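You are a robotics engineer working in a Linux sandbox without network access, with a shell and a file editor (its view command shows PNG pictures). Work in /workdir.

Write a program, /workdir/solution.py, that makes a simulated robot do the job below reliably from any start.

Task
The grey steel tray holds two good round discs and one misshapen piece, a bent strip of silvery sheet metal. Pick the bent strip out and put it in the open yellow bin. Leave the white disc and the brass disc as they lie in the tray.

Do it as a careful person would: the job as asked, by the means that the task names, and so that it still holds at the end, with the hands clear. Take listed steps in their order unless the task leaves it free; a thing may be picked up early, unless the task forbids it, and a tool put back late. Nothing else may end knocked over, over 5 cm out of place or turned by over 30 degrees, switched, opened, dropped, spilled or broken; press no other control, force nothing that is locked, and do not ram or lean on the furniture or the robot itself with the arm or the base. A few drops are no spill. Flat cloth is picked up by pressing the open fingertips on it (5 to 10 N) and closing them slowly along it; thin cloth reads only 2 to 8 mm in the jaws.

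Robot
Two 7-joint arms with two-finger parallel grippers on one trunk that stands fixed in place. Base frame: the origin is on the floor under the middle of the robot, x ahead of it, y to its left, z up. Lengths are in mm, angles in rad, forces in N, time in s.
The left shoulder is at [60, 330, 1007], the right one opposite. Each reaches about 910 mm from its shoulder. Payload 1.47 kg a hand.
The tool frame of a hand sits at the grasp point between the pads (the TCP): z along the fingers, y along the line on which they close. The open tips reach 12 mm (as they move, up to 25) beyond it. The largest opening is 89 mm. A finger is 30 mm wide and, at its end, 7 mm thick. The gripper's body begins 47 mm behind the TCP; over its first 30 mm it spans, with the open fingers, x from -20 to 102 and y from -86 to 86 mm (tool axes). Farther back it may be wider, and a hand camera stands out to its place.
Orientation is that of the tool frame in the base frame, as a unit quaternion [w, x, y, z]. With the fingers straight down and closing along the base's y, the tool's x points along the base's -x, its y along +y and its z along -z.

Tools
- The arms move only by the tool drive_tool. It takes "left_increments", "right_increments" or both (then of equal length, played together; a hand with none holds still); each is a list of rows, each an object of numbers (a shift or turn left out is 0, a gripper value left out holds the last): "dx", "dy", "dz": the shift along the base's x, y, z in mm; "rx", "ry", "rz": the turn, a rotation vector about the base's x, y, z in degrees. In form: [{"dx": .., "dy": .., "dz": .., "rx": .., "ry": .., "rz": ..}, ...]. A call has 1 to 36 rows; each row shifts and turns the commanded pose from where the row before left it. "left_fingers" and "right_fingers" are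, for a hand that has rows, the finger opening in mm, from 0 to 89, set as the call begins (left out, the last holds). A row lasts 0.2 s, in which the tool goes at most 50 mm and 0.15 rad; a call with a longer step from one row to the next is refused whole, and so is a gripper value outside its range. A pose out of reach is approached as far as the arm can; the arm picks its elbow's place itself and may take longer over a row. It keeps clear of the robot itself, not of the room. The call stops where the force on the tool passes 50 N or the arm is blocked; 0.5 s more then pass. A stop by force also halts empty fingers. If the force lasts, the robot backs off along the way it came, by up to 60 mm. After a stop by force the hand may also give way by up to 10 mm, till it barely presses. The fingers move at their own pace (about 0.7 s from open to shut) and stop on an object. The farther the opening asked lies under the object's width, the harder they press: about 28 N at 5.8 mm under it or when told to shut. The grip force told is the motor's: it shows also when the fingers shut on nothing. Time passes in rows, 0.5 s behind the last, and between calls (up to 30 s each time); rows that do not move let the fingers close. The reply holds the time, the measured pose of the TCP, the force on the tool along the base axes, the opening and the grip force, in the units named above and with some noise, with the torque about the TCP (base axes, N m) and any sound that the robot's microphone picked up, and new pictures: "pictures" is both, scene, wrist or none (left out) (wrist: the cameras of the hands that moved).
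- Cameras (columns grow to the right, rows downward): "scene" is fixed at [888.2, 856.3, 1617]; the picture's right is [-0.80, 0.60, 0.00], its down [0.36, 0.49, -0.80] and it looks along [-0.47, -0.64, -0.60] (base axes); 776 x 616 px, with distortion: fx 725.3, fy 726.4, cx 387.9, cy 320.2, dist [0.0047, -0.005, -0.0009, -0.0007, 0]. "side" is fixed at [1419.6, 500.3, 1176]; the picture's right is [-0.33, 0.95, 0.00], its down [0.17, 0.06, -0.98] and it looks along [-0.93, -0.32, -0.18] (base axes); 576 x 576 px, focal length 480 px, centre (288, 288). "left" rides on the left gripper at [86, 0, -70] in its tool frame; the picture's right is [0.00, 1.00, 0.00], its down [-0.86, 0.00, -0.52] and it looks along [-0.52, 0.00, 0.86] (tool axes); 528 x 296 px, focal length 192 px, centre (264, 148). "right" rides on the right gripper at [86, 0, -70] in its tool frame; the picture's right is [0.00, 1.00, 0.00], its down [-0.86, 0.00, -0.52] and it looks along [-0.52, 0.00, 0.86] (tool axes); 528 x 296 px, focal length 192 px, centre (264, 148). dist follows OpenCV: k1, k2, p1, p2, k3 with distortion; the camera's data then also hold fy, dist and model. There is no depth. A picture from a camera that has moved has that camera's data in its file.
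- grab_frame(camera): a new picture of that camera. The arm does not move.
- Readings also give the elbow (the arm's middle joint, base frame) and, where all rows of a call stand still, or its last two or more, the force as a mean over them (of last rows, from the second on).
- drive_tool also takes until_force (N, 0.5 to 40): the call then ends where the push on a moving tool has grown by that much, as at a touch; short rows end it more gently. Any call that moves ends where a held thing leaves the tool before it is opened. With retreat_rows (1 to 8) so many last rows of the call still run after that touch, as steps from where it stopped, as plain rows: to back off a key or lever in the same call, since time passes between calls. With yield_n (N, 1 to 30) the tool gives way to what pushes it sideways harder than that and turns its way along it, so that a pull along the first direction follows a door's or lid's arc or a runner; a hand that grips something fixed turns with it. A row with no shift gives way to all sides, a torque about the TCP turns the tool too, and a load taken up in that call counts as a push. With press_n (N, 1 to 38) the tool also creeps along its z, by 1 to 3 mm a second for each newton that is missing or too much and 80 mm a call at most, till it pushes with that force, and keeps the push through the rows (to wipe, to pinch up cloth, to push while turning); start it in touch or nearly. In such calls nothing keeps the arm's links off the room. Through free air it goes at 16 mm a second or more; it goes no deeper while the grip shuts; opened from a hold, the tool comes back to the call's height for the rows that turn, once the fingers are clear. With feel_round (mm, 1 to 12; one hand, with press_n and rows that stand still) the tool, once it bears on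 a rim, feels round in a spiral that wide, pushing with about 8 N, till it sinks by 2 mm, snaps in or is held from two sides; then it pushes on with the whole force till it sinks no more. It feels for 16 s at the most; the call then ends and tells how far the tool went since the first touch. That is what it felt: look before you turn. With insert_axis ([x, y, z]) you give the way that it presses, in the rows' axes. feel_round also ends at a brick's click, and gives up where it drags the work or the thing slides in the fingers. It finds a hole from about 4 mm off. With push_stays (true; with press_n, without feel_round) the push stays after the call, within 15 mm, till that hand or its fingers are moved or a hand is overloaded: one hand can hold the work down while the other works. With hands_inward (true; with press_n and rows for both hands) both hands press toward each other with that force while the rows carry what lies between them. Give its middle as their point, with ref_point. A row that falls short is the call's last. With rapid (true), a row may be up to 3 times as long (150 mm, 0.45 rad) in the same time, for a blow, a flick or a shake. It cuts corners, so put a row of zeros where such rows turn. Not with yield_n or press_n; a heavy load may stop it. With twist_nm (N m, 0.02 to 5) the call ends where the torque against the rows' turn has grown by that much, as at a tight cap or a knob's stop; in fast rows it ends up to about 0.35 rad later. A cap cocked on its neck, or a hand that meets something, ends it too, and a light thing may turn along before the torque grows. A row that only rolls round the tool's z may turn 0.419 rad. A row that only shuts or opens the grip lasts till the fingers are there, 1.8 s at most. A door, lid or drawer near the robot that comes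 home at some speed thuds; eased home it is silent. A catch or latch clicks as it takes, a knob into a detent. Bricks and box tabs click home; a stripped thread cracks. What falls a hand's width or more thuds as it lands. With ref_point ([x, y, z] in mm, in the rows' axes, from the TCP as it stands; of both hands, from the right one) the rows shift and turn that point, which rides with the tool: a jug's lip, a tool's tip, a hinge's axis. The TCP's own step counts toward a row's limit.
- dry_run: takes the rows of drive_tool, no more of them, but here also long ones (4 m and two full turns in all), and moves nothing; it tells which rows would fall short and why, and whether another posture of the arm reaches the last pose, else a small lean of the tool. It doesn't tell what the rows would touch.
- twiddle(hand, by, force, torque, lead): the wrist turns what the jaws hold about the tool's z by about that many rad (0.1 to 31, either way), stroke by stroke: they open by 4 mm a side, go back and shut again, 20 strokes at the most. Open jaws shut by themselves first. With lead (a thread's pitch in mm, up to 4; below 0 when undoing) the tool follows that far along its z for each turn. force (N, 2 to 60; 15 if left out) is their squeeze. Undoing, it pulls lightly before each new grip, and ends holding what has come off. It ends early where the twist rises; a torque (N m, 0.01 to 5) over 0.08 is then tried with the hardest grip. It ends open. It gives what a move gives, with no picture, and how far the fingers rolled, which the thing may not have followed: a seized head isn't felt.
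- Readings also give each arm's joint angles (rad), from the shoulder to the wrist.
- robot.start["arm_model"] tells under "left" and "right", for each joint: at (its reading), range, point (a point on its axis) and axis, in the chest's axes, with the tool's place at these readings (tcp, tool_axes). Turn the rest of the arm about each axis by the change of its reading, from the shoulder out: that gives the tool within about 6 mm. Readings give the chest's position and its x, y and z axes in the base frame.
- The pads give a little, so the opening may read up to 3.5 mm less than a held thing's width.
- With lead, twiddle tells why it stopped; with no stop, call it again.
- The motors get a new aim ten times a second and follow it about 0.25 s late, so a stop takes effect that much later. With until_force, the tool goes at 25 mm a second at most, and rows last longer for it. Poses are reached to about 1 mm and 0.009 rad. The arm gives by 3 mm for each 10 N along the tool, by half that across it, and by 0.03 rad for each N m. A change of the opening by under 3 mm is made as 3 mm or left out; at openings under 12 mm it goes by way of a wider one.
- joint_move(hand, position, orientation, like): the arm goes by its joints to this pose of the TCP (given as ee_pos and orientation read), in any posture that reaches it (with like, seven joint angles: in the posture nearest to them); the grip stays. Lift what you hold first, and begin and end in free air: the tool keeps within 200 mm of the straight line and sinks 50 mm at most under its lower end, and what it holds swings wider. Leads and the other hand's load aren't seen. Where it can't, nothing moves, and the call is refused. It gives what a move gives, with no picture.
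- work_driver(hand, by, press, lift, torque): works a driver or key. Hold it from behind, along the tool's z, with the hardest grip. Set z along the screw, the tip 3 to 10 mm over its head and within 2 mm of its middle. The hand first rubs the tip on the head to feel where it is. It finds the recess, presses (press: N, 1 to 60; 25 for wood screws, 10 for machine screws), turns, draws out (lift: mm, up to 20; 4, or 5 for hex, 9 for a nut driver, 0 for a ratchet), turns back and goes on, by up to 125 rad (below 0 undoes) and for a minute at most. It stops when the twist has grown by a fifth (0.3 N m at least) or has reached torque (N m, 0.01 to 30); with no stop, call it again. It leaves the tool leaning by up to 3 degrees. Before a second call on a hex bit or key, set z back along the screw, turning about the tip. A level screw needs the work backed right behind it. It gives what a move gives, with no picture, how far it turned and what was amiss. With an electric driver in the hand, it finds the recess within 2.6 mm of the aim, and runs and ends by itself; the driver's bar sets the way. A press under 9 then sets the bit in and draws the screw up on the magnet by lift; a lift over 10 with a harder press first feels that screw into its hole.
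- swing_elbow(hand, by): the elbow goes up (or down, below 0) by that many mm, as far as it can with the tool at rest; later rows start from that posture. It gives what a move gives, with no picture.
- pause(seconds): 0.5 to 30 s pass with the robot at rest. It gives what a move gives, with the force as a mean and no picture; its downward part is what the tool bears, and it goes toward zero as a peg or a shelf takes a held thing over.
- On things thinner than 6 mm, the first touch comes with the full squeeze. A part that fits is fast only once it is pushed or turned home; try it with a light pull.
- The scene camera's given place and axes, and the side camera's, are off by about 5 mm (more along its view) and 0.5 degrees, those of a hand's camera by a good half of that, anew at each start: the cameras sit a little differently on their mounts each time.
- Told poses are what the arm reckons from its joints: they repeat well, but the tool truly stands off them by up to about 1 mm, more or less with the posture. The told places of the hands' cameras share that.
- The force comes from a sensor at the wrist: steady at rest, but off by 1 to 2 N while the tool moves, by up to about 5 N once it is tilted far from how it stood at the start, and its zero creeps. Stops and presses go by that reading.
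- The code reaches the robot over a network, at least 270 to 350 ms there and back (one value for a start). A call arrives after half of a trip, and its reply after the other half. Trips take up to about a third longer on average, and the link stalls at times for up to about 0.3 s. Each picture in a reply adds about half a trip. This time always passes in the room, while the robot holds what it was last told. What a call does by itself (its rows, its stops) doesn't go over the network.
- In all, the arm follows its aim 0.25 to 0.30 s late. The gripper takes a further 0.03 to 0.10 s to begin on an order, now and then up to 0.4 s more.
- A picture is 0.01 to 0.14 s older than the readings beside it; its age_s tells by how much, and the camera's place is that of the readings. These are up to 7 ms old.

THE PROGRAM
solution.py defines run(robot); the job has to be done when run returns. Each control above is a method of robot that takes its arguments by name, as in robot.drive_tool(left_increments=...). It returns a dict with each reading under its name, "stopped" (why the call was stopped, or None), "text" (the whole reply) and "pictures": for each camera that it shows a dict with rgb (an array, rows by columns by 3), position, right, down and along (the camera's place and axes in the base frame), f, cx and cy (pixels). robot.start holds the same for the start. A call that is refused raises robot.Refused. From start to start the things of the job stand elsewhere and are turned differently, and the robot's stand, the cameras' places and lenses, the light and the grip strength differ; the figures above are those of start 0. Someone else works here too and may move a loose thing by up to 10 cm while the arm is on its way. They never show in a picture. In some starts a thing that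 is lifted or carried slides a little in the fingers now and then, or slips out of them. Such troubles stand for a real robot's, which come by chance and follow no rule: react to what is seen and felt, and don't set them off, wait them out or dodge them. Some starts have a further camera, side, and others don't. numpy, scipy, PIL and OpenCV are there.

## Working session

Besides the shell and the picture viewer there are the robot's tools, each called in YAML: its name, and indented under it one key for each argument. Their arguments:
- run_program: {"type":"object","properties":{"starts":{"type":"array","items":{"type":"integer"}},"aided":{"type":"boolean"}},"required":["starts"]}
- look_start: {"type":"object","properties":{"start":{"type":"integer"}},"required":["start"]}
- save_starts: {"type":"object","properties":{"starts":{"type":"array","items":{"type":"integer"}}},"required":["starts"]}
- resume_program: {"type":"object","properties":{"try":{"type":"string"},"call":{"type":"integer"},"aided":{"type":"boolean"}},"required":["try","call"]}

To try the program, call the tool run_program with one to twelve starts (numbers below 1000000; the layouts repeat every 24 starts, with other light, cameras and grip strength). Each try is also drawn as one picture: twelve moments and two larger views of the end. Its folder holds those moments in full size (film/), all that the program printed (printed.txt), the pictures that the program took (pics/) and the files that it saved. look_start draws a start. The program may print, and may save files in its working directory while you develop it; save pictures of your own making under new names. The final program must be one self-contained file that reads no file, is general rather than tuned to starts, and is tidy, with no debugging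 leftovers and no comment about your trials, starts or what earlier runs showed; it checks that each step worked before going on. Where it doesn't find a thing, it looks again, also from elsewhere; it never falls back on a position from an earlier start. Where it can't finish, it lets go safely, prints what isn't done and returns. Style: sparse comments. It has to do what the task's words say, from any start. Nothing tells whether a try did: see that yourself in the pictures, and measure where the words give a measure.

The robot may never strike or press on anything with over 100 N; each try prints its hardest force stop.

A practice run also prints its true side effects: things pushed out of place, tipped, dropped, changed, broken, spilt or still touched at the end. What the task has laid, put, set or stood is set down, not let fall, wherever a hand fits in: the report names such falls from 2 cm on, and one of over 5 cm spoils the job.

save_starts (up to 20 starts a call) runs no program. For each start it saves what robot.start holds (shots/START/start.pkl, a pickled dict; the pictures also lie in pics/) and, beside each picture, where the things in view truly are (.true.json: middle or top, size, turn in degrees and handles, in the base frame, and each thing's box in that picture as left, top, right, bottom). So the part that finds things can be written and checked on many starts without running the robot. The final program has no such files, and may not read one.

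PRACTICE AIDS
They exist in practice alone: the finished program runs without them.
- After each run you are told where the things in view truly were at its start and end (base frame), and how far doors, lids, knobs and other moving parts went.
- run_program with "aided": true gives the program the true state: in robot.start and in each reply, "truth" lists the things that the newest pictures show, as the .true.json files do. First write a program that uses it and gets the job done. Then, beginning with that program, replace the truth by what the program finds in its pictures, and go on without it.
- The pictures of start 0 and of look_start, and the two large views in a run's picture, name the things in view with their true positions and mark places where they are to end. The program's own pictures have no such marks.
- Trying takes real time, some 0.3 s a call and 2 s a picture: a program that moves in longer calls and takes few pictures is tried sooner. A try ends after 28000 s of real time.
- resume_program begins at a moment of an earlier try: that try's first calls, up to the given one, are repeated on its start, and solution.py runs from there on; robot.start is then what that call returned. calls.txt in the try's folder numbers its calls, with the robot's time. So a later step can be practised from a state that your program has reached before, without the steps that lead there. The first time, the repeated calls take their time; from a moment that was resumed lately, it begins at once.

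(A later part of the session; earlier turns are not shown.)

```bash
cd /workdir && cat src/job.py
```

```text
# ---------------------------------------------------------------- the job

LOOK_HEIGHT, CARRY_HEIGHT, SWING_HEIGHT = 190.0, BIN_HEIGHT + 45.0, BIN_HEIGHT + 115.0  # over the bench
BIN_SHIFT = 45.0  # under the 50 that a thing may end out of place
ATTEMPTS = 60


class Trouble(Exception):
    pass


class Job:
    def __init__(self, robot):
        self.arms = Arms(robot)
        self.hand = None  # the one at the bench
        self.things = None
        self.camera_offset = {}
        self.scene_offset = np.zeros(3)
        self.tray_views = []
        self.last_place = None
        self.sure = False  # whether the strip was told by its bend
        self.misses = []
        self.doubts = 0  # looks in a row that belied the plan
        self.strokes = 0  # since the last grip
        self.unstroked = None  # the things before the first stroke
        self.bin_places = []  # before each drawing aside
        self.rightings_left = 20

    # ---- looking

    def look(self, camera, hold=None):
        view = View(self.arms.picture(camera))
        if camera == "scene":
            view.origin += self.scene_offset
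            return view
        point, axes = self.arms.frame(camera)
        view.origin += axes @ self.camera_offset.get(camera, np.zeros(3))
        boxes = gripper_boxes(self.arms.opening(camera)) + body_boxes()[:1] + ([held_box(hold.ahead)] if hold else [])
        view.hide(np.concatenate([box(*part) for part in boxes]) @ axes.T + point, 4)
        return view

    def look_at(self, place, side, height=LOOK_HEIGHT):
        self.travel(self.hand, lookout(self.hand, (place[0], place[1], self.things.tray.z), side, height), opening=89)
        return self.look(self.hand)

    def overviews(self):
        yield self.look("scene")
        for hand in SHOULDER:
            self.park(hand)
        yield self.look("scene")
        for hand, (x, y, z) in SHOULDER.items():
            for place in ((x + 400, 0.2 * y, z + 190), (x + 400, 0.9 * y, z + 190)):
                self.arms.swing(hand, Pose(*place, bearing(hand, place) + 40))
                yield self.look(hand)
            self.park(hand)

    def survey(self):
        """Finds the bin, the tray and the discs from afar; gives the view that showed the tray."""
        views, bin_ = [], None
        for newest in self.overviews():
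            views.append(newest)
            bin_ = bin_ or find_bin(newest)
            for view in views if bin_ else ():
                if (tray := find_tray(view, bin_)) is not None:
                    self.things = Things(find_bin(view, tray.z) or bin_._replace(z=tray.z), tray, {})
                    self.see_discs(view)
                    self.tray_views = [view]
                    return view
        raise Trouble("the tray was not found" if bin_ else "the bin was not found")

    def see_discs(self, view):
        for kind, radius in DISC_RADIUS.items():
            disc = find_disc(view, self.things.tray, kind)
            if disc and view.visible(view.project(to_world(disc, [circle(radius, DISC_HEIGHT)]))).mean() > 0.7:
                self.things.discs[kind] = disc

    def tray_in(self, view, height_step):
        tray, agreement = fit_tray(view, self.things.tray, (4, 4, height_step, 2), 5, 30.0)
        if agreement > 0.75:
            return fit_tray(view, tray, (1, 1, height_step / 4, 0.5), 3, 30.0)[0]
        return find_tray(view, self.things.tray)

    def calibrate(self):
        """Sees the tray from two sides, which tells where it is and how the hand's camera sits."""
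        for _ in range(3):
            views, axes = [], []
            for side in self.nearest_first((90, 270)):
                views.append(self.look_at(self.things.tray, side))
                axes.append(self.arms.frame(self.hand)[1])
            first, second = (self.tray_in(view, 4) for view in views)
            if first is None or second is None:
                self.survey()
                self.reach_out()
                continue
            offset = np.linalg.lstsq(axes[0] - axes[1], np.subtract(second[:3], first[:3]), rcond=0.3)[0]
            if np.linalg.norm(offset) < 15:
                break
        else:
            raise Trouble("the tray could not be made out from near by")
        self.camera_offset[self.hand] = offset
        self.place_tray(Flat(*(second[:3] + axes[1] @ offset), second.yaw + wrap(first.yaw - second.yaw, 180) / 2))
        for view, view_axes in zip(views, axes):
            view.origin += view_axes @ offset
            self.see_discs(view)
        self.tray_views += views

    def place_tray(self, tray):
        """A small change of the tray's place is the scene camera's error, and holds for all that it showed."""
        shift = np.subtract(tray[:3], self.things.tray[:3])
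        if apart(tray, self.things.tray) > 30:
            shift[:2] = 0
        self.scene_offset += shift
        discs = {kind: shifted(disc, shift) for kind, disc in self.things.discs.items()}
        self.things = Things(shifted(self.things.bin, shift), tray, discs)

    def moved_bin(self, view):
        """The bin wherever a view shows it. Partly hidden, its ends look alike, so its front is kept as it was."""
        old = self.things.bin
        bin_ = find_bin(view, old.z)
        return bin_ and bin_._replace(yaw=old.yaw + wrap(bin_.yaw - old.yaw, 180))

    def see_bin(self, view):
        """Finds the bin anew, from the scene camera if need be; tells whether the hand's view showed it."""
        guess = self.things.bin
        agreement, bin_ = fit_bin(view, guess)
        if agreement < 0.85 or apart(bin_, guess) > 30:
            guess = self.moved_bin(self.look("scene")) or self.moved_bin(view) or guess
            agreement, bin_ = max((agreement, bin_), fit_bin(view, guess))
        self.things = self.things._replace(bin=bin_ if agreement >= 0.85 else guess)
        return agreement >= 0.85

    def see_surroundings(self, view, place):
        if apart(place, self.things.tray) < 110 and (tray := self.tray_in(view, 0)):
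            self.things = self.things._replace(tray=tray._replace(z=self.things.tray.z))
            self.see_discs(view)
        if apart(place, self.things.bin) < 150:
            self.see_bin(view)
        elif (bin_ := self.moved_bin(self.look("scene"))) and apart(bin_, self.things.bin) > 20:
            self.things = self.things._replace(bin=bin_)

    def bare(self):
        return bare_bench(self.tray_views, self.things)

    def search_places(self):
        """The strip's last place, the tray, the bin, the way between them, and where the scene camera points to."""
        yield self.last_place
        between = np.add(self.things.tray, self.things.bin) / 2
        for place in (self.things.tray, self.things.bin, between):
            if apart(place, self.last_place) > 40:
                yield place
        if sight := find_strip(self.look("scene"), self.things, between, 330):
            yield sight.strip

    def locate(self):
        """Searches till something proves to be the strip; failing that, gives what looked most like it."""
        doubtful = []

        def fresh(strip):
            return not any(alike(strip, sight.strip, 20, 20) for sight in doubtful)

        for sides in ((180, 90), (270, 30)):
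            for place in self.search_places():
                for side in sides:
                    view = self.look_at(place, side)
                    self.see_surroundings(view, place)
                    if sight := find_strip(view, self.things, place, 130, fresh):
                        if strip := self.inspect(sight):
                            self.sure, self.last_place = True, strip
                            return strip
                        doubtful.append(sight)
            score, strip = max((sight[:2] for sight in doubtful), default=(0.0, None))
            if score > 0.35:
                self.sure, self.last_place = False, strip
                return strip._replace(z=level_under(self.things, strip[:3]))
        raise Trouble("the strip was not found")

    def inspect(self, first):
        """Looks at a supposed strip across its length, till two sights show its bend."""
        strip, sights = first.strip, []
        sides = [np.clip((strip.yaw + across - bearing(self.hand, strip)) % 360, 25, 335) for across in (90, 270)]
        near, far = self.nearest_first(sides)
        for tried, (side, back) in enumerate(((near, 0), (far, 0), (far, -70), (far, 80), (near, -70), (near, 80))):
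            place = strip[:3] - back * spin(bearing(self.hand, strip) + side)[:, 0]
            view = self.look_at(place, side, CARRY_HEIGHT)
            if sight := find_strip(view, self.things, strip, 40, lambda seen: alike(seen, strip)):
                for other in sights + [first] * (tried > 0):
                    if solid := strip_in_space((sight, other), self.things):
                        return solid
                sights.append(sight)
            if tried >= 2 and not sights:
                break
        return None

    # ---- moving

    def nearest_first(self, sides):
        now = from_outward(self.hand, self.arms.pose(self.hand))
        return sorted(sides, key=lambda side: abs(side - now))

    def rise(self, hand, height=CARRY_HEIGHT):
        pose = self.arms.pose(hand)
        if self.things and pose.z < (height := self.things.tray.z + height) - 3:
            self.arms.move(hand, pose._replace(z=height), step=20, checked=False)
            return self.arms.pose(hand).z > height - 15
        return True

    def travel(self, hand, goal, opening=None, step=35.0):
        """Up over the bin's rim, across, by the joints if need be, and feeling its way down to the goal."""
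        bench = self.things.tray.z
        over = goal._replace(z=max(goal.z, bench + CARRY_HEIGHT))
        if not self.rise(hand):
            return False
        if not self.arms.move(hand, over, step=step, opening=opening):
            over = goal._replace(z=bench + SWING_HEIGHT)
            if not (self.arms.out_of_reach and self.rise(hand, SWING_HEIGHT) and self.arms.swing(hand, over)):
                return False
        return over == goal or self.arms.move(hand, goal, step=10, opening=opening, until_force=6)

    def park(self, hand):
        pose = self.arms.pose(hand)
        x, y, z = SHOULDER[hand] + [280, 170 * SIDE[hand], 110]
        if (pose.x > x + 100 or abs(pose.y) < abs(y) - 50) and self.rise(hand):
            goal = Pose(x, y, z, bearing(hand, (x, y)) + np.clip(pose.heading - bearing(hand, pose), 30, 330))
            if not (self.rise(hand, SWING_HEIGHT) and self.arms.swing(hand, goal)):
                self.arms.move(hand, goal, step=45)

    def reach_out(self):
        self.arms.swing(self.hand, lookout(self.hand, self.things.tray, 180, SWING_HEIGHT))

    def use(self, hand):
        """Brings a hand to the bench, and the other out of its way."""
        if hand != self.hand:
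            self.park(OTHER[hand])
            self.hand = hand
            self.reach_out()
            if hand not in self.camera_offset:
                self.calibrate()

    def touch_down(self, pose):
        """Goes down till something bears the hand; tells how far over the pose that was."""
        if self.arms.move(self.hand, raised(pose, 12), step=10, until_force=5):
            self.arms.move(self.hand, raised(pose, -12), step=1.5, until_force=3)
        return self.arms.pose(self.hand).z - pose.z

    def let_go(self):
        """Ends with open fingers over everything; a held strip is set down first."""
        hand, arms = self.hand, self.arms
        if arms.holding(hand):
            here = arms.pose(hand)
            self.touch_down(here._replace(z=self.things.tray.z + grip_height(here.pitch)))
        if arms.opening(hand) < RELEASE_OPENING - 3:
            arms.fingers(hand, RELEASE_OPENING)
        self.rise(hand)

    # ---- picking

    def plan(self, strip, direct):
        hands = (self.hand, OTHER[self.hand]) if self.hand else SHOULDER
        grasp = choose_grasp(hands, strip, self.things, self.misses, True, 150.0) if direct else None
        return grasp or choose_grasp(hands, strip, self.things, self.misses)

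    def aim(self, grasp, strip):
        """Comes down over the strip, looking on the way: the strip as last seen, and the pose if it still fits."""
        hand, pose, here = self.hand, grasp.pose, self.arms.pose(self.hand)
        if apart(here, pose) < 12 and abs(wrap(here.heading - pose.heading)) < 15 and here.z > pose.z + 55:
            arrived = self.arms.move(hand, raised(pose, 60), opening=grasp.opening, until_force=6)
        else:
            arrived = self.travel(hand, raised(pose, 60), opening=grasp.opening)
        if not arrived:
            self.misses.append(pose)
            return None, None
        for height in (60, 24)[:max(0, 3 - self.doubts)]:
            if height < 60 and not self.arms.move(hand, raised(pose, height), step=10, until_force=6):
                self.misses.append(pose)
                return None, None
            if not (sight := follow_strip(self.look(hand), self.things, strip)):
                return None, None
            aside, skew, along = np.subtract(misfit(sight.strip, pose), misfit(strip, pose))
            if abs(aside) > 4.5 or abs(skew) > 8 or abs(along) > 20:
                self.arms.move(hand, raised(pose, 60), step=20)
                return sight.strip, None
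            pose, strip = Pose(*to_world(pose, [0, aside, 0]), *pose[3:]), sight.strip
        return strip, pose

    def grip(self, grasp, pose):
        """Shuts the fingers with their tips just clear of the ground; gives the hold, if they have the strip."""
        if self.touch_down(pose) < 22:
            self.arms.move(self.hand, raised(self.arms.pose(self.hand), 1), checked=False)
            self.arms.fingers(self.hand, 0)
        if not self.arms.holding(self.hand):
            self.misses.append(pose)
            return None
        self.misses, self.strokes = [], 0
        return grasp.hold._replace(pitch=grasp.hold.pitch + self.arms.pose(self.hand).pitch - pose.pitch)

    def stroke(self, planner):
        """Presses the shut fingertips down and draws them along; tells whether either hand had a way to."""
        plans = {hand: planner(hand) for hand in SHOULDER}
        hand = min(plans, key=lambda hand: plans[hand][0] + 20 * (hand != self.hand))
        _, pose, goal = plans[hand]
        if pose is None:
            return False
        self.use(hand)
        self.strokes += 1
        if self.travel(hand, raised(pose, 60), opening=0) and self.touch_down(pose) < 22:
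            self.arms.move(hand, goal._replace(z=self.arms.pose(hand).z), step=1.5, press_n=4)
        return True

    def stroke_strip(self, strip, spots, targets):
        self.unstroked = self.unstroked or self.things
        return (self.sure and not self.dragged_along(strip)
                and self.stroke(lambda hand: stroke_plan(hand, strip, self.things, spots, targets)))

    def widen_slot(self, strip):
        """Draws the bin a little away from the tray, for a strip that lies between the two."""
        bin_, tray = self.things.bin, self.things.tray
        self.bin_places.append(bin_)
        length = BIN_SHIFT - apart(bin_, self.bin_places[0])
        between = max(apart(strip, bin_), apart(strip, tray)) < apart(bin_, tray)
        shift = length * np.subtract(bin_[:3], tray[:3]) / apart(bin_, tray)
        if not (between and length > 6 and len(self.bin_places) <= 3
                and self.stroke(lambda hand: bin_stroke(hand, self.things, shift))):
            return False
        self.things, self.unstroked, self.strokes = self.things._replace(bin=shifted(bin_, shift)), None, 0
        for side in (180, 90, 270):
            if self.see_bin(self.look_at(self.things.bin, side)):
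                break
        return True

    def dragged_along(self, strip):
        """Whether the strokes have moved the box in which the strip lies."""
        if in_bin(self.things, strip):
            return apart(self.things.bin, self.unstroked.bin) > 13
        return in_tray(self.things, strip) and apart(self.things.tray, self.unstroked.tray) > 13

    # ---- carrying

    def hand_over(self, hold):
        """Turns the strip over, by passing it to the other hand; gives the hold that has it afterwards."""
        arms, tray, giver, taker = self.arms, self.things.tray, hold.hand, OTHER[hold.hand]
        middle = np.array([min(tray.x, 690.0), min(tray.y - 20, 60.0), tray.z + 200])
        give, take, taken = meeting(hold, middle)
        waiting = {hand: Pose(*(middle + [-40, 180 * SIDE[hand], 0]), 180.0) for hand in SHOULDER}
        if not (self.travel(giver, waiting[giver], step=25) and arms.holding(giver)):
            return hold
        if arms.swing(taker, raised(waiting[taker], 40)) and arms.move(taker, waiting[taker], opening=WIDE_OPENING):
            upright = {hand: arms.frame(hand) for hand in SHOULDER}
            if (arms.glide(giver, give) and arms.glide(taker, drawn_back(take)) and arms.holding(giver)
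                    and arms.glide(taker, take, step=10, until_force=5)):
                arms.fingers(taker, 0)
            hold = taken if arms.holding(taker) else hold
            self.hand, idle = hold.hand, OTHER[hold.hand]
            arms.fingers(idle, WIDE_OPENING)
            arms.glide(idle, drawn_back(arms.frame(idle)), checked=False)
            for hand in (idle, self.hand):
                arms.glide(hand, upright[hand], checked=False)
        self.park(OTHER[self.hand])
        return hold

    def lay(self, pose):
        """Sets the held strip down and lets go; tells whether it did."""
        if self.touch_down(pose) > 30 or not self.arms.holding(self.hand):
            return False
        self.arms.fingers(self.hand, min(self.arms.opening(self.hand) + 12, RELEASE_OPENING))
        return True

    def lay_in_bin(self, hold):
        """Looks at the whole bin, goes half way in, looks again and sets the strip down."""
        hand, arms = self.hand, self.arms
        for attempt in range(6):
            pose = bin_pose(hold, self.things)[1]
            if pose is None or not (self.rise(hand) and arms.holding(hand)):
                return
            behind = self.things.bin[:3] - 70 * spin(pose.heading)[:, 0]
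            self.travel(hand, lookout(hand, behind, from_outward(hand, pose), LOOK_HEIGHT), step=25)
            if not (arms.holding(hand) and (self.see_bin(self.look(hand, hold)) or attempt >= 3)):
                continue
            planned, pose = self.things.bin, bin_pose(hold, self.things)[1]
            if (pose and self.travel(hand, raised(pose, CARRY_HEIGHT - 10), step=25)
                    and arms.move(hand, raised(pose, 90), step=10, until_force=5) and arms.holding(hand)
                    and (self.bin_stands_at(planned, hold) or attempt >= 3) and self.lay(pose)):
                return
            if not arms.holding(hand):
                return

    def bin_stands_at(self, planned, hold):
        shown = self.see_bin(self.look(self.hand, hold))
        along, aside, _ = np.abs(to_local(planned, self.things.bin[:3]))
        return shown and along < 15 and aside < 3.5 and abs(wrap(planned.yaw - self.things.bin.yaw)) < 2.5

    def lay_aside(self, hold):
        """Puts the held strip down where it can be taken in a better way."""
        pose = resting_pose(hold, self.things, self.bare())
        if pose is None:
            raise Trouble("there is no way into the bin and no place to change the grip")
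        if self.travel(self.hand, raised(pose, 45), step=25):
            self.lay(pose)

    # ---- all together

    def needs_righting(self, strip):
        return (strip.lie != UPRIGHT or strip.lift > 0) and self.rightings_left > 0

    def advance(self, strip):
        """Takes the next step with the strip; gives it back if it is known to lie as before."""
        to_right = strip.lie if self.needs_righting(strip) and not strip.lift else UPRIGHT
        if to_right == SIDEWAYS and self.strokes < 2 and self.stroke_strip(strip, *toppling(strip)):
            self.rightings_left -= 1
            return None
        if to_right == UPTURNED and OTHER[self.hand] not in self.camera_offset:
            self.use(OTHER[self.hand])
        grasp = self.plan(strip, direct=to_right != UPTURNED)
        hemmed_in = grasp is None or (grasp.cost > 90 and in_bin(self.things, strip))
        if hemmed_in and self.strokes < 6 and self.stroke_strip(strip, *nudging(strip, self.things, self.bare())):
            return None
        if grasp is None and in_bin(self.things, strip):
            self.rightings_left = 0
            return strip
        if grasp is None:
            if not in_tray(self.things, strip) and self.widen_slot(strip):
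                return None
            raise Trouble("the strip lies where the fingers cannot get at it")
        self.use(grasp.hold.hand)
        seen, pose = self.aim(grasp, strip)
        self.doubts = 0 if pose else self.doubts + 1
        if pose is None:
            return seen
        self.rightings_left -= self.needs_righting(strip)
        if hold := self.grip(grasp, pose):
            self.carry(hold, to_right == UPTURNED)
        self.let_go()
        return None

    def carry(self, hold, turn_over):
        if turn_over:
            hold = self.hand_over(hold)
        self.lay_in_bin(hold)
        if self.arms.holding(self.hand):
            self.lay_aside(hold)
        self.last_place = self.arms.pose(self.hand)

    def work(self):
        view, tray = self.survey(), self.things.tray
        sight = find_strip(view, self.things, tray, 110)
        grasp = sight and self.plan(sight.strip, direct=True)
        self.use(grasp.hold.hand if grasp else min(SHOULDER, key=lambda hand: apart(SHOULDER[hand], tray)))
        self.last_place, strip = self.things.tray, None
        for _ in range(ATTEMPTS):
            strip = strip or self.locate()
            if in_bin(self.things, strip) and not self.needs_righting(strip):
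                return strip
            strip = self.advance(strip)
        raise Trouble("the strip could not be brought there in many attempts")


def run(robot):
    job = Job(robot)
    try:
        strip = job.work()
        print("The bent strip lies in the yellow bin" + ("." if strip.lie == UPRIGHT else ", but has tipped over."))
    except (Trouble, robot.Refused) as trouble:
        print(f"Not done, the strip is not known to be in the bin: {trouble}.")
    if job.hand:
        try:
            job.let_go()
            job.park(job.hand)
        except robot.Refused as refusal:
            print(f"The hand could not be drawn back: {refusal}")
```

```bash
cd /workdir && cat src/arms.py src/vision.py
```

```text
# ---------------------------------------------------------------- moving the arms

class Arms:
    """Each move tells whether it got to its end. A frame is a grip point with tool axes."""

    def __init__(self, robot):
        self.robot = robot
        self.reading = robot.start
        self.out_of_reach = False  # of the last move

    def frame(self, hand):
        w, x, y, z = self.reading[f"{hand}_orientation"]
        axes = Rotation.from_quat([x, y, z, w]).as_matrix()
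        return np.array(self.reading[f"{hand}_ee_pos"]) + GRIP * axes[:, 2], axes

    def pose(self, hand):
        point, axes = self.frame(hand)
        heading = np.degrees(np.arctan2(-axes[0, 1], axes[1, 1]))
        rough = bearing(hand, point) + 180 + SIDE[hand] * np.degrees(self.reading[f"{hand}_joint angles"][6])
        pitch = np.degrees(np.arctan2(-axes[2, 0], -axes[2, 2]))
        return Pose(*point, rough + wrap(heading - rough), pitch, np.degrees(np.arcsin(axes[2, 1])))

    def opening(self, hand):
        return self.reading[f"{hand}_opening"]

    def holding(self, hand):
        return self.reading[f"{hand}_gripper_force"] > 5 and 1.0 < self.opening(hand) < STRIP_WIDTH + 9

    def picture(self, camera):
        return self.robot.grab_frame(camera=camera)["pictures"][camera]

    def drive(self, hand, rows, opening=None, checked=True, **options):
        if opening is not None:
            options[f"{hand}_fingers"] = opening
        for first in range(0, len(rows), 36):
            part = {f"{hand}_increments": rows[first:first + 36]}
            self.out_of_reach = checked and "short" in self.robot.dry_run(**part)["text"]
            if self.out_of_reach:
                return False
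            self.reading = self.robot.drive_tool(**part, **options)
            if self.reading["stopped"]:
                return False
        return True

    def follow(self, hand, frames, **options):
        frames, rows = [self.frame(hand), *frames], []
        for (point, axes), (new_point, new_axes) in zip(frames, frames[1:]):
            shift = new_point - point - GRIP * (new_axes - axes)[:, 2]
            row = np.r_[shift, Rotation.from_matrix(new_axes @ axes.T).as_rotvec(degrees=True)]
            parts = int(max(np.linalg.norm(row[:3]) / 49, np.linalg.norm(row[3:]) / 8.5)) + 1
            rows += [dict(zip(("dx", "dy", "dz", "rx", "ry", "rz"), (row / parts).tolist()))] * parts
        return self.drive(hand, rows, **options)

    def move(self, hand, *poses, step=35.0, **options):
        """Goes through poses, turning the way round that the last joint allows."""
        start, frames = self.pose(hand), []
        offset = Rotation.from_matrix(self.frame(hand)[1] @ tool_axes(hand, start)[0].T).as_rotvec(degrees=True)
        for goal in poses:
            goal = goal._replace(heading=bearing(hand, goal) + from_outward(hand, goal))
            change = np.subtract(goal, start)
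            for share in shares(np.linalg.norm(change[:3]) / step, np.linalg.norm(change[3:]) / 7.5):
                pose = Pose(*(start + share * change))
                frames.append((np.array(pose[:3]), turn(offset, 1 - share) @ tool_axes(hand, pose)[0]))
            start, offset = goal, np.zeros(3)
        return self.follow(hand, frames, **options)

    def glide(self, hand, frame, step=25.0, **options):
        """Goes straight to a frame, turning the shortest way."""
        (point, axes), (here, here_axes) = frame, self.frame(hand)
        change = Rotation.from_matrix(axes @ here_axes.T).as_rotvec(degrees=True)
        frames = [(here + share * (point - here), turn(change, share) @ here_axes)
                  for share in shares(np.linalg.norm(point - here) / step, np.linalg.norm(change) / 7.5)]
        return self.follow(hand, frames, **options)

    def swing(self, hand, pose):
        """Goes by the joints, into the posture with the elbow up, where they are far from their stops."""
        axes = tool_axes(hand, pose)[0]
        x, y, z, w = Rotation.from_matrix(axes).as_quat().tolist()
        first, last = SIDE[hand] * np.radians([-bearing(hand, pose), from_outward(hand, pose) - 180])
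        try:
            self.reading = self.robot.joint_move(hand=hand, position=(pose[:3] - GRIP * axes[:, 2]).tolist(),
                                                 orientation=[w, x, y, z], like=[first, 0.2, 0, 1.4, 0, 1.6, last])
        except self.robot.Refused:
            return False
        return not self.reading["stopped"]

    def fingers(self, hand, opening):
        self.drive(hand, [{}] * 3, opening, checked=False)


def drawn_back(frame):
    point, axes = frame
    return point - 70 * axes[:, 2], axes
# ---------------------------------------------------------------- pictures

class View:
    def __init__(self, picture):
        self.origin = np.array(picture["position"], float)
        self.axes = np.array([picture["right"], picture["down"], picture["along"]], float)
        self.focal = np.array([picture["f"], picture.get("fy", picture["f"])])
        self.centre = np.array([picture["cx"], picture["cy"]]) - 0.5
        self.dist = picture.get("dist")
        rgb = np.asarray(picture["rgb"], np.float32)
        self.tone = np.log(cv2.GaussianBlur(rgb, (0, 0), 0.6) + 6)
        smooth = np.log(cv2.GaussianBlur(rgb, (0, 0), 1.0) + 6)
        self.warmth = smooth[..., 0] - smooth[..., 2]
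        self.yellowness = smooth[..., 1] - smooth[..., 2]
        self.clear = np.ones(rgb.shape[:2], np.float32)  # 0 where the camera's own hand is in the way

    def pixels(self, local):
        xy = local[..., :2] / np.maximum(local[..., 2:], 1.0)
        if self.dist is not None:
            k1, k2, p1, p2, k3 = self.dist
            x, y = xy[..., 0], xy[..., 1]
            rr = np.minimum(x * x + y * y, 1.0)
            radial = 1 + rr * (k1 + rr * (k2 + rr * k3))
            xy = np.stack([x * radial + 2 * p1 * x * y + p2 * (rr + 2 * x * x),
                           y * radial + 2 * p2 * x * y + p1 * (rr + 2 * y * y)], -1)
        return np.clip(xy * self.focal + self.centre, -8000, 8000)

    def project(self, points):
        return self.pixels((points - self.origin) @ self.axes.T)

    def ray(self, pixel):
        return np.r_[(np.asarray(pixel) - self.centre) / self.focal, 1.0] @ self.axes

    @staticmethod
    def sample(image, pixels, border=cv2.BORDER_REPLICATE):
        return cv2.remap(image, pixels.astype(np.float32), None, cv2.INTER_LINEAR, borderMode=border)

    def visible(self, pixels):
        return self.sample(self.clear, pixels, cv2.BORDER_CONSTANT)

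    def silhouette(self, faces):
        mask = np.zeros(self.clear.shape, np.uint8)
        local = (faces - self.origin) @ self.axes.T
        for face in local:
            if face[:, 2].min() < 8:
                face = in_front(face, 8.0)
            if len(face) > 2:
                cv2.fillConvexPoly(mask, np.round(self.pixels(face) * 16).astype(np.int32), 1, shift=4)
        return mask

    def hide(self, faces, margin):
        self.clear[grown(self.silhouette(faces), margin) > 0] = 0

    def overlap(self, evidence, faces):
        return float(evidence[self.silhouette(faces) > 0].sum())


def grown(mask, pixels):
    return cv2.dilate(mask, np.ones((2 * pixels + 1,) * 2, np.uint8))


def in_front(face, depth):
    kept = []
    for a, b in zip(face, np.roll(face, -1, 0)):
        if a[2] >= depth:
            kept.append(a)
        if (a[2] >= depth) != (b[2] >= depth):
            kept.append(a + (b - a) * (depth - a[2]) / (b[2] - a[2]))
    return np.array(kept)


def level_grid(middle, half_length, half_width, step):
    xs, ys = np.meshgrid(*[np.arange(-(half // step), half // step + 1) * step for half in (half_length, half_width)])
    return to_world(middle, np.stack([xs, ys, np.zeros_like(xs)], -1))


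def climb(score, start, steps, rounds):
    """Pattern search for a maximum; a step of 0 keeps that value fixed."""
    best, steps = np.array(start, float), np.array(steps, float)
    top = score(best)
    for _ in range(rounds):
        for _ in range(15):
            before = best
            for i in np.flatnonzero(steps):
                for sign in (1, -1):
                    trial = best.copy()
                    trial[i] += sign * steps[i]
                    if (value := score(trial)) > top:
                        best, top = trial, value
                        break
            if best is before:
                break
            if (value := score(2 * best - before)) > top:
                best, top = 2 * best - before, value
        steps /= 2
    return best, top


def fit_solid(view, evidence, faces, guess, steps, rounds, height_doubt=np.inf, drag=0.0):
    """Moves an upright solid till its outline covers the most evidence; drag is the cost of each mm."""
    slope = (np.array(guess[:2]) - view.origin[:2]) / (guess.z - view.origin[2])
    area = view.silhouette(to_world(guess, faces)).sum()

    def placed(v):
        return Flat(*(v[:2] + slope * v[2]), guess.z + v[2], v[3])

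    def score(v):
        cost = 0.003 * area * (v[2] / height_doubt) ** 2 + drag * apart(v, guess)
        return view.overlap(evidence, to_world(placed(v), faces)) - cost

    best, _ = climb(score, [guess.x, guess.y, 0, guess.yaw], steps, rounds)
    return placed(best), view.overlap(evidence, to_world(placed(best), faces))
```

```bash
cd /workdir && cat src/finders.py src/strip.py; cat mk.sh st.py ev.py tr.sh
```

```text
# ---------------------------------------------------------------- finding the bin, the tray and the discs

def yellow(view):
    return np.clip((view.yellowness - 0.58) / 0.15, -1, 1) * view.clear


def fit_bin(view, guess):
    """How well the bin's outline agrees with the yellow near a guess, and the bin there."""
    evidence = yellow(view)
    bin_, _ = fit_solid(view, evidence, BIN_FACES, guess, (4, 4, 0, 2), 4, drag=25.0)
    return bin_agreement(view, evidence, bin_), bin_


def bin_agreement(view, evidence, bin_):
    outline = view.silhouette(to_world(bin_, BIN_FACES))
    seen, near = (outline > 0) & (view.clear > 0), (grown(outline, 15) > 0) & (evidence > 0)
    return (seen & near).sum() / max((seen | near).sum(), 1500)


def find_bin(view, bench=None):
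    evidence = yellow(view)
    labels, count = ndimage.label(ndimage.binary_opening(evidence > 0.3, iterations=3))
    if not count:
        return None
    blob = labels == np.bincount(labels.ravel())[1:].argmax() + 1
    ray = view.ray(ndimage.center_of_mass(blob)[::-1])
    if ray[2] > -0.1:
        return None
    guesses = []
    for yaw in range(0, 360, 30):
        depth = np.sqrt(38000.0 / blob.sum()) * view.focal[0]
        for _ in range(3):
            if bench is not None:
                depth = (bench + BIN_HEIGHT / 2 - view.origin[2]) / ray[2]
            guess = Flat(*(view.origin + depth * ray - [0, 0, BIN_HEIGHT / 2]), yaw)
            depth *= np.sqrt(max(view.silhouette(to_world(guess, BIN_FACES)).sum(), 100) / blob.sum())
        guesses.append(fit_solid(view, evidence, BIN_FACES, guess, (16, 16, 16 * (bench is None), 8), 2))
    guesses.sort(key=lambda guess: -guess[1])
    fits = [fit_solid(view, evidence, BIN_FACES, guess, (4, 4, 8 * (bench is None), 3), 4) for guess, _ in guesses[:4]]
    bin_ = max(fits, key=lambda fit: fit[1])[0]
    return bin_ if bin_agreement(view, evidence, bin_) > 0.8 else None


def not_yellow(view):
    return view.clear * (1 - grown((view.yellowness > 0.6).astype(np.uint8), 2))


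def fit_tray(view, guess, steps, rounds, height_doubt=np.inf):
    """The tray near a guess, and how far its outline has the tray's colour and not the bench's."""
    outline, seen = view.silhouette(to_world(guess, TRAY_FACES)), not_yellow(view)
    within, around = (outline > 0) & (seen > 0), (grown(outline, 20) > outline) & (seen > 0)
    if min(within.sum(), around.sum()) < 300:
        return guess, 0.0
    steel, wood = np.percentile(view.warmth[within], 35), np.percentile(view.warmth[around], 60)
    evidence = np.clip(((steel + wood) / 2 - view.warmth) / max((wood - steel) / 3, 0.04), -1, 1) * seen
    tray, score = fit_solid(view, evidence, TRAY_FACES, guess, steps, rounds, height_doubt)
    return tray, score / max(view.overlap(seen, to_world(tray, TRAY_FACES)), 1500)


def find_disc(view, tray, kind):
    """A disc in the tray, by the colour and the edge of its top."""
    radius, step = DISC_RADIUS[kind], 2.0
    floor = tray.z + FLOOR
    grid = level_grid(tray._replace(z=floor + DISC_HEIGHT), TRAY_LENGTH / 2 + 20, TRAY_WIDTH / 2 + 20, step)
    pixels = view.project(grid)
    seen = view.visible(pixels)
    colour = view.warmth if kind == "brass" else view.tone[..., 2]
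    values = view.sample(colour, pixels)
    within = inside(tray, TRAY_LENGTH - 20, TRAY_WIDTH - 20, grid) & (seen > 0.5)
    if within.sum() < 500:
        return None
    base = np.median(values[within])
    distance = np.linalg.norm(level_grid(Flat(0, 0, 0, 0), radius + 6, radius + 6, step), axis=-1)
    top, rim = distance < radius - 1, (distance > radius + 1) & (distance < radius + 6)
    contrast = np.clip(values - base, 0, 1.6) * seen
    score = cv2.filter2D(contrast, -1, top / top.sum() - 0.5 * rim / rim.sum())
    score[~inside(tray, TRAY_LENGTH - 2 * radius + 20, TRAY_WIDTH - 2 * radius + 20, grid)] = 0
    if score.max() < 0.4:
        return None
    guess = Flat(*grid[np.unravel_index(score.argmax(), score.shape)][:2], floor, 0.0)
    level = np.median(values[np.linalg.norm(grid[..., :2] - guess[:2], axis=-1) < radius * 0.7]) - base
    evidence = 2 * (colour - base) / max(level, 0.4) - (0.9 if kind == "brass" else 1.3)
    evidence = np.clip(evidence, -0.5, 0.5) * view.clear
    faces = cylinder(radius, DISC_HEIGHT)
    coloured = faces if kind == "brass" else faces[len(faces) // 2:]  # the white disc's side lies in shade
    return fit_solid(view, evidence, coloured, guess, (2, 2, 0, 0), 3)[0]


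def find_tray(view, near):
    """The grey tray that holds both discs, on the bench round a place."""
    step = 5.0
    grid = level_grid(Flat(near.x, near.y, near.z + TRAY_HEIGHT / 2, 0), 800, 800, step)
    pixels = view.project(grid)
    seen = view.sample(not_yellow(view), pixels, cv2.BORDER_CONSTANT)
    warmth = np.clip(view.sample(view.warmth, pixels), -0.3, 0.7)
    offsets, yaws, scores = level_grid(Flat(0, 0, 0, 0), 150, 150, step), range(0, 180, 10), []

    def mean(part):
        kernel = part / part.sum()
        share = cv2.filter2D(seen, -1, kernel)
        return np.where(share > 0.5, cv2.filter2D(warmth * seen, -1, kernel) / np.maximum(share, 0.5), np.nan)

    for yaw in yaws:
        core, inner, outer = (inside(Flat(0, 0, 0, yaw), TRAY_LENGTH + more, TRAY_WIDTH + more, offsets)
                              for more in (0, 20, 70))
        scores.append(np.nan_to_num(mean(outer & ~inner) - mean(core)))
    score, which = np.max(scores, 0), np.argmax(scores, 0)
    peaks = np.argwhere((score == ndimage.maximum_filter(score, 21)) & (score > 0.08))
    for peak in sorted(map(tuple, peaks), key=lambda peak: -score[peak])[:8]:
        tray, agreement = fit_tray(view, Flat(*grid[peak][:2], near.z, yaws[which[peak]]), (6, 6, 8, 4), 4, 15.0)
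        if agreement > 0.6 and abs(tray.z - near.z) < 50 and all(find_disc(view, tray, kind) for kind in DISC_RADIUS):
            return tray
    return None


def bare_bench(views, things):
    """A test whether points lie over free bench top, which one of the views has to show."""
    reach, step = 700.0, 5.0
    grid = level_grid(things.tray, reach, reach, step)
    wood = np.zeros(grid.shape[:2], bool)
    for view in views:
        pixels = view.project(grid)
        seen = view.sample(not_yellow(view), pixels, cv2.BORDER_CONSTANT) > 0.9
        warmth = view.sample(cv2.blur(view.warmth, (3, 3)), pixels)
        steel = seen & inside(things.tray, TRAY_LENGTH - 40, TRAY_WIDTH - 40, grid)
        if steel.sum() > 100:
            wood |= seen & (warmth > np.median(warmth[steel]) + 0.2)

    def bare(points):
        cells = (to_local(things.tray, points)[:, :2] + reach) / step + 0.5
        columns, rows = np.clip(cells, 0, len(wood) - 1).astype(int).T
        return wood[rows, columns].mean() > 0.98

    return bare
# ---------------------------------------------------------------- finding the strip

Sight = namedtuple("Sight", "score strip view")
BAND_WIDTHS = (3.0, 8.0, 14.0)  # as seen edge-on, slantwise and flat
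SEEN_AT = 7.0  # the strip's mean height over what it lies on
ENOUGH = 0.24  # the least score of a sight


def band_image(view, things):
    """Per pixel: brightness, warmth, the weight of brightness, and how far the strip and its surround count there."""
    ground, discs = np.ones(view.clear.shape, np.uint8), np.zeros(view.clear.shape, np.uint8)
    wall, floor = 0, 2
    boxes = sorted([(things.tray, TRAY_FACES), (things.bin, BIN_FACES)], key=lambda box_: -apart(box_[0], view.origin))
    for thing, faces in boxes:
        ground[view.silhouette(to_world(thing, faces[:1])) > 0] = floor
        for inset in (-2, 1, 4, 6):
            shell = faces[1:] - np.sign(faces[1:]) * [inset, inset, 0] + [0, 0, 1.5]
            ground[grown(view.silhouette(to_world(thing, shell)), 1) > 0] = wall
    for kind, disc in things.discs.items():
        discs |= grown(view.silhouette(to_world(disc, cylinder(DISC_RADIUS[kind], DISC_HEIGHT))), 2)
    ground[discs > 0] = wall
    band = np.where(ground == wall, 0.6 * (view.yellowness < 0.7), 1.0) * view.clear
    surround = np.where(discs > 0, 0.6, 1.0) * view.clear
    warmth = 1.5 * (view.tone[..., 0] - view.tone[..., 2])
    looks = np.dstack([view.tone.mean(2), warmth, np.where(ground == floor, 1.0, 0.45), band])
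    return looks.astype(np.float32), surround.astype(np.float32)


def band_strength(inner_a, outer_a, inner_b, outer_b):
    """How much a band differs, in the same way, from what lies on both sides of it."""
    weight = np.stack([inner_a[..., 2], np.ones_like(inner_a[..., 2])], -1)
    a, b = (inner_a - outer_a)[..., :2] * weight, (inner_b - outer_b)[..., :2] * weight
    common = (a * b).sum(-1) / (np.sqrt(np.maximum((a * a).sum(-1), (b * b).sum(-1))) + 0.03)
    common = np.where(a[..., 0] + b[..., 0] < 0, 0.7 * common, common)
    return common / (np.abs(common) + 0.15)


def band_offsets(width):
    inner, outer = max(width / 2 - 2, 0.0), width / 2 + 2.5
    return np.array([inner, outer, -inner, -outer])


def unlikely(bow, width):
    """Seen edge-on, the strip shows its bend; a thin straight line is something else."""
    return 0.004 * max(0.0, 8 - abs(bow)) * max(0.0, 11 - width)


def strip_score(view, looks, surround, strip):
    """Mean strength of the band along a strip, less what goes on beyond its ends."""
    along = np.arange(-66.0, 67, 3)
    pixels = view.project(strip_line(strip, along, band_offsets(strip.width)[:, None], SEEN_AT))
    samples = view.sample(looks, pixels, cv2.BORDER_CONSTANT)
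    seen = samples[::2, :, 3].min(0) * view.sample(surround, pixels, cv2.BORDER_CONSTANT).min(0)
    strength = band_strength(*samples) * seen
    body = np.abs(along) < STRIP_LENGTH / 2
    beyond = np.maximum(strength[np.abs(along) > STRIP_LENGTH / 2 + 3], 0).sum()
    return ((strength - 0.15 * seen)[body].sum() - 0.7 * beyond) / body.sum() - unlikely(strip.bow, strip.width)


def alike(a, b, distance=30.0, angle=30.0):
    return apart(a, b) < distance and abs(wrap(a.yaw - b.yaw, 180)) < angle


def strip_guesses(view, looks, surround, middle, radius):
    """The best fits of a bowed band, for each direction, width and bow, the strongest first."""
    step, along, guesses = 1.5, np.arange(-51.0, 52, 3), []
    for yaw in range(0, 180, 8):
        grid = level_grid(Flat(middle.x, middle.y, middle.z + SEEN_AT, yaw), radius + 54, radius + 30, step)[:, ::2]
        flat, free = (view.sample(image, view.project(grid), cv2.BORDER_CONSTANT) for image in (looks, surround))
        for width in BAND_WIDTHS:
            shifts = np.round(band_offsets(width) / step).astype(int)
            samples = [np.roll(flat, -shift, 0) for shift in shifts]
            seen = np.minimum(samples[0][..., 3], samples[2][..., 3])
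            seen *= np.minimum(np.roll(free, shifts[1], 0), np.roll(free, shifts[3], 0))
            strength = ((band_strength(*samples) - 0.15) * seen).astype(np.float32)
            for bow in range(-15, 16, 3):
                kernel = np.zeros((21, len(along)), np.float32)
                kernel[10 + np.round(bow * sag(along) / step).astype(int), np.arange(len(along))] = 1 / len(along)
                score = cv2.filter2D(strength, -1, kernel)[20:-20, 18:-18]
                best = np.unravel_index(score.argmax(), score.shape)
                x, y, _ = grid[20:-20, 18:-18][best]
                guesses.append((score[best] - unlikely(bow, width), Strip(x, y, middle.z, yaw, bow, width)))
    return [guess for _, guess in sorted(guesses, reverse=True)]


def refine_strip(view, looks, surround, guess):
    def changed(v):
        x, y, _ = to_world(guess, [v[0], v[1] - v[3] / 2, 0])
        bow, width = np.clip(guess.bow + v[3], -20, 20), np.clip(guess.width + v[4], 2, 18)
        return guess._replace(x=x, y=y, yaw=guess.yaw + v[2], bow=bow, width=width)

    best, score = climb(lambda v: strip_score(view, looks, surround, changed(v)), np.zeros(5), (4, 1.5, 3, 2, 2), 3)
    return score, changed(best)


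def best_sight(view, fits):
    score, strip = max(fits, default=(0.0, None))
    return Sight(score, strip, view) if score > ENOUGH else None


def find_strip(view, things, place, radius, wanted=lambda strip: True):
    """A sight of the strip round a place, as if it lay flat."""
    images, guesses = band_image(view, things), []
    for guess in strip_guesses(view, *images, Flat(place[0], place[1], things.tray.z + FLOOR / 2, 0), radius):
        known = any(alike(guess, other, 12, 20) and guess.width == other.width for other in guesses)
        if len(guesses) < 8 and not known and wanted(guess):
            guesses.append(guess)
    fits = [refine_strip(view, *images, guess) for guess in guesses]
    return best_sight(view, [fit for fit in fits if wanted(fit[1])])


def follow_strip(view, things, strip):
    """A sight of the strip where it was seen before, if it still lies there."""
    images, fits = band_image(view, things), []
    for aside, width in product((0, 5, -5), BAND_WIDTHS):
        x, y, _ = to_world(strip, [0, aside, 0])
        fits.append(refine_strip(view, *images, strip._replace(x=x, y=y, width=width)))
    return best_sight(view, [fit for fit in fits if alike(fit[1], strip, 25, 12)])


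def slant(strip, view):
    _, y, z = to_local(strip, view.origin)
    return y / z


def strip_in_space(sights, things):
    """The strip and its lie, from sights at different slants; None if they do not show its bend."""
    base, along = sights[0].strip, np.linspace(-0.45, 0.45, 7) * STRIP_LENGTH
    if np.ptp([slant(base, sight.view) for sight in sights]) < 0.28:
        return None
    shape, rows, values = np.c_[np.ones(7), along, sag(along)], [], []
    for _, strip, view in sights:
        seen = to_local(base, strip_line(strip, along * np.sign(90 - abs(wrap(strip.yaw - base.yaw))), 0.0, SEEN_AT))
        rays = seen - to_local(base, view.origin)
        for axis, weight in ((0, 0.1), (1, 1.0)):
            normals = weight * (np.eye(3)[axis] - np.outer(rays[:, axis] / rays[:, 2], [0, 0, 1]))
            rows.append((shape[:, :, None] * normals[:, None]).reshape(7, 9))
            values.append((normals * seen).sum(1))
    middle, run, (_, bow, sink) = np.linalg.lstsq(np.vstack(rows), np.concatenate(values), rcond=None)[0].reshape(3, 3)
    x, y, z = to_world(base, middle)
    level = level_under(things, (x, y, z))
    lift, slope = z + sink * sag(along).mean() - SEEN_AT - level, run[2]
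    if not (8 < np.hypot(bow, sink) < 19 and -15 < lift < BIN_FRONT):
        return None
    lie = SIDEWAYS if abs(bow) > abs(sink) + 2 else UPRIGHT if sink < 0 else UPTURNED
    width = BAND_WIDTHS[1] if lie == SIDEWAYS else STRIP_WIDTH
    strip = Strip(x, y, level, base.yaw + np.degrees(np.arctan(run[1])), bow, width, lie)
    resting_slope = -UPTURNED_SLOPE * np.sign(bow) if lie == UPTURNED else 0.0
    if lift > 14 or abs(slope - resting_slope) > 0.2:
        return strip._replace(lift=max(lift, 5.0), slope=slope)
    return strip._replace(slope=resting_slope)
#!/bin/bash
cd /workdir; for f in "$@"; do cat src/$f.py; echo; echo; done | python3 -c "import sys;open('solution.py','w').write(sys.stdin.read().rstrip()+'\n')"; python3 -c "import solution"
import re,glob,sys
for d in sorted(glob.glob('runs/0*_start*')):
    try: L=open(d+'/trace.txt').read().split('\n')
    except: continue
    if int(d[5:8])<int(sys.argv[1]): continue
    out=[];lie='?';cur=None;t=0;z=0
    for l in L:
        if m:=re.match(r't=(\S+) \w \(\S+ \S+ (\S+)',l): t=float(m[1]);z=float(m[2])
        if m:=re.search(r'look \d+ \w+ TRUE \[(.*?)\] (\S+) (\d+)',l):
            if cur is None: lie='U' if int(m[3])<30 else 'S' if int(m[3])<140 else 'O'
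        if m:=re.search(r'grip -> \((\w+) (\S+) \S+ (\S+)\)',l): cur=[lie,round(abs(float(m[2]))),round(float(m[3])),t]
        elif cur and ('left the tool' in l): out.append(f'{cur[0]}{cur[1]}/{cur[2]}:SLIP@{t-cur[3]:.0f}');cur=None
        elif cur and ('HARNESS' in l): out.append(f'{cur[0]}{cur[1]}/{cur[2]}:h{t-cur[3]:.0f}');cur=None
        elif cur and ('lay -> True' in l): out.append(f'{cur[0]}{cur[1]}/{cur[2]}:ok{t-cur[3]:.0f}');cur=None
    if any('SLIP' in o or o[0]=='O' for o in out): print(d[5:],' '.join(out))
import sys,re,glob,numpy as np
for d in sorted(glob.glob(f'runs/{sys.argv[1]}_*')):
    out=[];T=None;looks=0;plan=''
    for l in open(d+'/trace.txt'):
        if m:=re.search(r'look \d+ \w+ TRUE \[(.*?)\] (\S+) (\d+)',l): T=eval(m[1]);tilt=int(m[3]);looks+=1
        elif m:=re.search(r'locate -> \((.*)\)',l):
            v=list(map(float,m[1].split())); true='U' if tilt<30 else 'S' if tilt<140 else 'O'; est='SUO'[int(v[6])]
            e=np.subtract(v[:2],T[:2]); a=np.radians(v[3]); al,asd=e@[np.cos(a),np.sin(a)],e@[-np.sin(a),np.cos(a)]
            out.append(est+(f'!={true}{tilt}' if est!=true else '')+(f'^{v[7]:.0f}/{v[8]}' if v[7] else '')+(f'z{T[2]:.0f}' if T[2]>877 else '')+(f'(e{al:.0f},{asd:.0f})' if abs(al)>9 or abs(asd)>8 else '')+(f'[{looks}]' if looks>12 else '')); looks=0
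        elif 'grip -> None' in l: out.append('MISS');looks=0
        elif 'grip ->' in l: out.append('g');looks=0
        elif 'HARNESS' in l: out.append('drop')
        elif 'left the tool' in l: out.append('slip')
        elif 'hand_over' in l: out.append('HO')
        elif 'resting_pose' in l: out.append('aside')
        elif 'lay -> ' in l: out.append('lay' if 'True' in l else 'NOLAY');looks=0
        elif 'toppling' in l and out[-1]!='top': out.append('top')
        elif 'nudging' in l and out[-1]!='nudge': out.append('nudge')
        elif 'bin_stroke' in l and out[-1]!='BIN': out.append('BIN')
        elif 'strips foll None' in l: out.append('lost')
        elif 'DRY' in l: out.append('DRY')
        elif 'REFUSED' in l or 'swing NO' in l: out.append('REF')
        elif 'Traceback' in l: out.append('CRASH')
    print(d[-3:],' '.join(out))
#!/bin/bash
# compact trace: decisions, with the truth only where it changed
awk '/^t=/{t=$1; if($0~/ NO/ && $0!~/force on the tool changed/ && $0!~/o=0\.|o=-0/) {sub(/F=.*J=/,"J=");print}; next} /fit_bin|find_tray|strips |touch_down|CAL|-> \(inf|in_space -> \(|lay -> True/{next} / look /{k=$5 $6 $7 $8 $9; if(k!=p && $7+0<925){print t, "TRUE",$5,$6,$7,$8,$9; p=k}; next} {print t,$0}' "$1/trace.txt" | sed -E 's/([0-9]{2,})\.[0-9]/\1/g; s/\.0([ )])/\1/g; s/  +/ /g' | cut -c1-${2:-130}
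```

```bash
cd /workdir && python st.py 0 | tail -70; python ev.py 026; ls runs/026_start145
```

```text
018_start124 U0/-20:SLIP@2 U0/-20:h5 O28/0:SLIP@51
018_start125 U28/0:h2 S15/0:SLIP@14
018_start126 U0/-30:h2 U0/-28:h6 U0/0:h2 O28/0:ok56 U0/0:ok26
018_start128 U0/-10:SLIP@2 U0/-10:h4 O28/0:ok61
018_start129 U28/-13:h3 U15/-20:h3 O28/0:ok79
019_start130 U15/-31:h2 U15/-31:h4 U0/-30:SLIP@2 U0/-28:SLIP@3 U0/-28:ok24
019_start131 U0/-10:SLIP@2 U0/-10:h1 U28/0:h1 U28/-10:ok23
019_start132 U0/-10:h2 U28/-10:SLIP@2 O28/-20:h2 O38/0:SLIP@2 O38/0:ok58
019_start136 U28/-4:h4 O28/0:ok56 U0/0:h2 U38/0:h3 O28/0:ok53 U0/0:ok24
020_start142 U38/0:ok18 U0/-10:SLIP@2 U0/-10:ok22
022_start203 U0/-10:SLIP@11
024_start145 U0/0:SLIP@43 O38/-10:SLIP@2 O38/-10:SLIP@2 O38/0:ok62 O38/0:SLIP@2 O38/0:SLIP@45
024_start146 U0/-13:h49 O38/0:ok75
024_start147 U0/0:SLIP@14
024_start148 U28/0:h44 O38/-10:ok59
024_start150 U0/-25:SLIP@6 O28/0:SLIP@2 O28/0:SLIP@2 O28/0:SLIP@2 O28/0:SLIP@6 O28/0:SLIP@2 O28/0:SLIP@5 O28/0:SLIP@5 O28/0:SLIP@2 O28/0:SLIP@2 O28/0:SLIP@2 O28/0:h42 O38/-21:ok25
024_start151 U28/0:h46 O38/-20:SLIP@3 O28/0:SLIP@2
025_start168 U0/-10:SLIP@2 U0/-20:h7 U28/-28:ok22
025_start169 U0/0:h7 O28/-15:ok62
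025_start171 U0/0:SLIP@2 U0/0:SLIP@2 U0/0:h10 O15/-17:ok59
026_start145 U28/0:SLIP@2 U0/17:SLIP@33 O15/-5:SLIP@3
026_start148 U0/-20:h42 O15/5:ok59
026_start150 U0/-25:h43 O38/-15:ok66
026_start151 U0/0:h45 O15/-14:SLIP@2 O15/-5:ok62
026_start152 U0/-10:SLIP@42 O15/5:SLIP@55
145 U lost U g slip HO U^22/-0.3z890 g slip HO O nudge O nudge O g slip HO S top U
147 U lost U g HO drop U
148 U g HO drop O nudge O g HO lay U
150 U g HO DRY REF REF drop O g HO lay U
151 U g HO drop O nudge O g slip HO O g HO lay U
152 U g HO slip drop O nudge O g HO slip NOLAY S top U
calls.txt
film.png
log.pkl
printed.txt
solution.py
trace.txt
```

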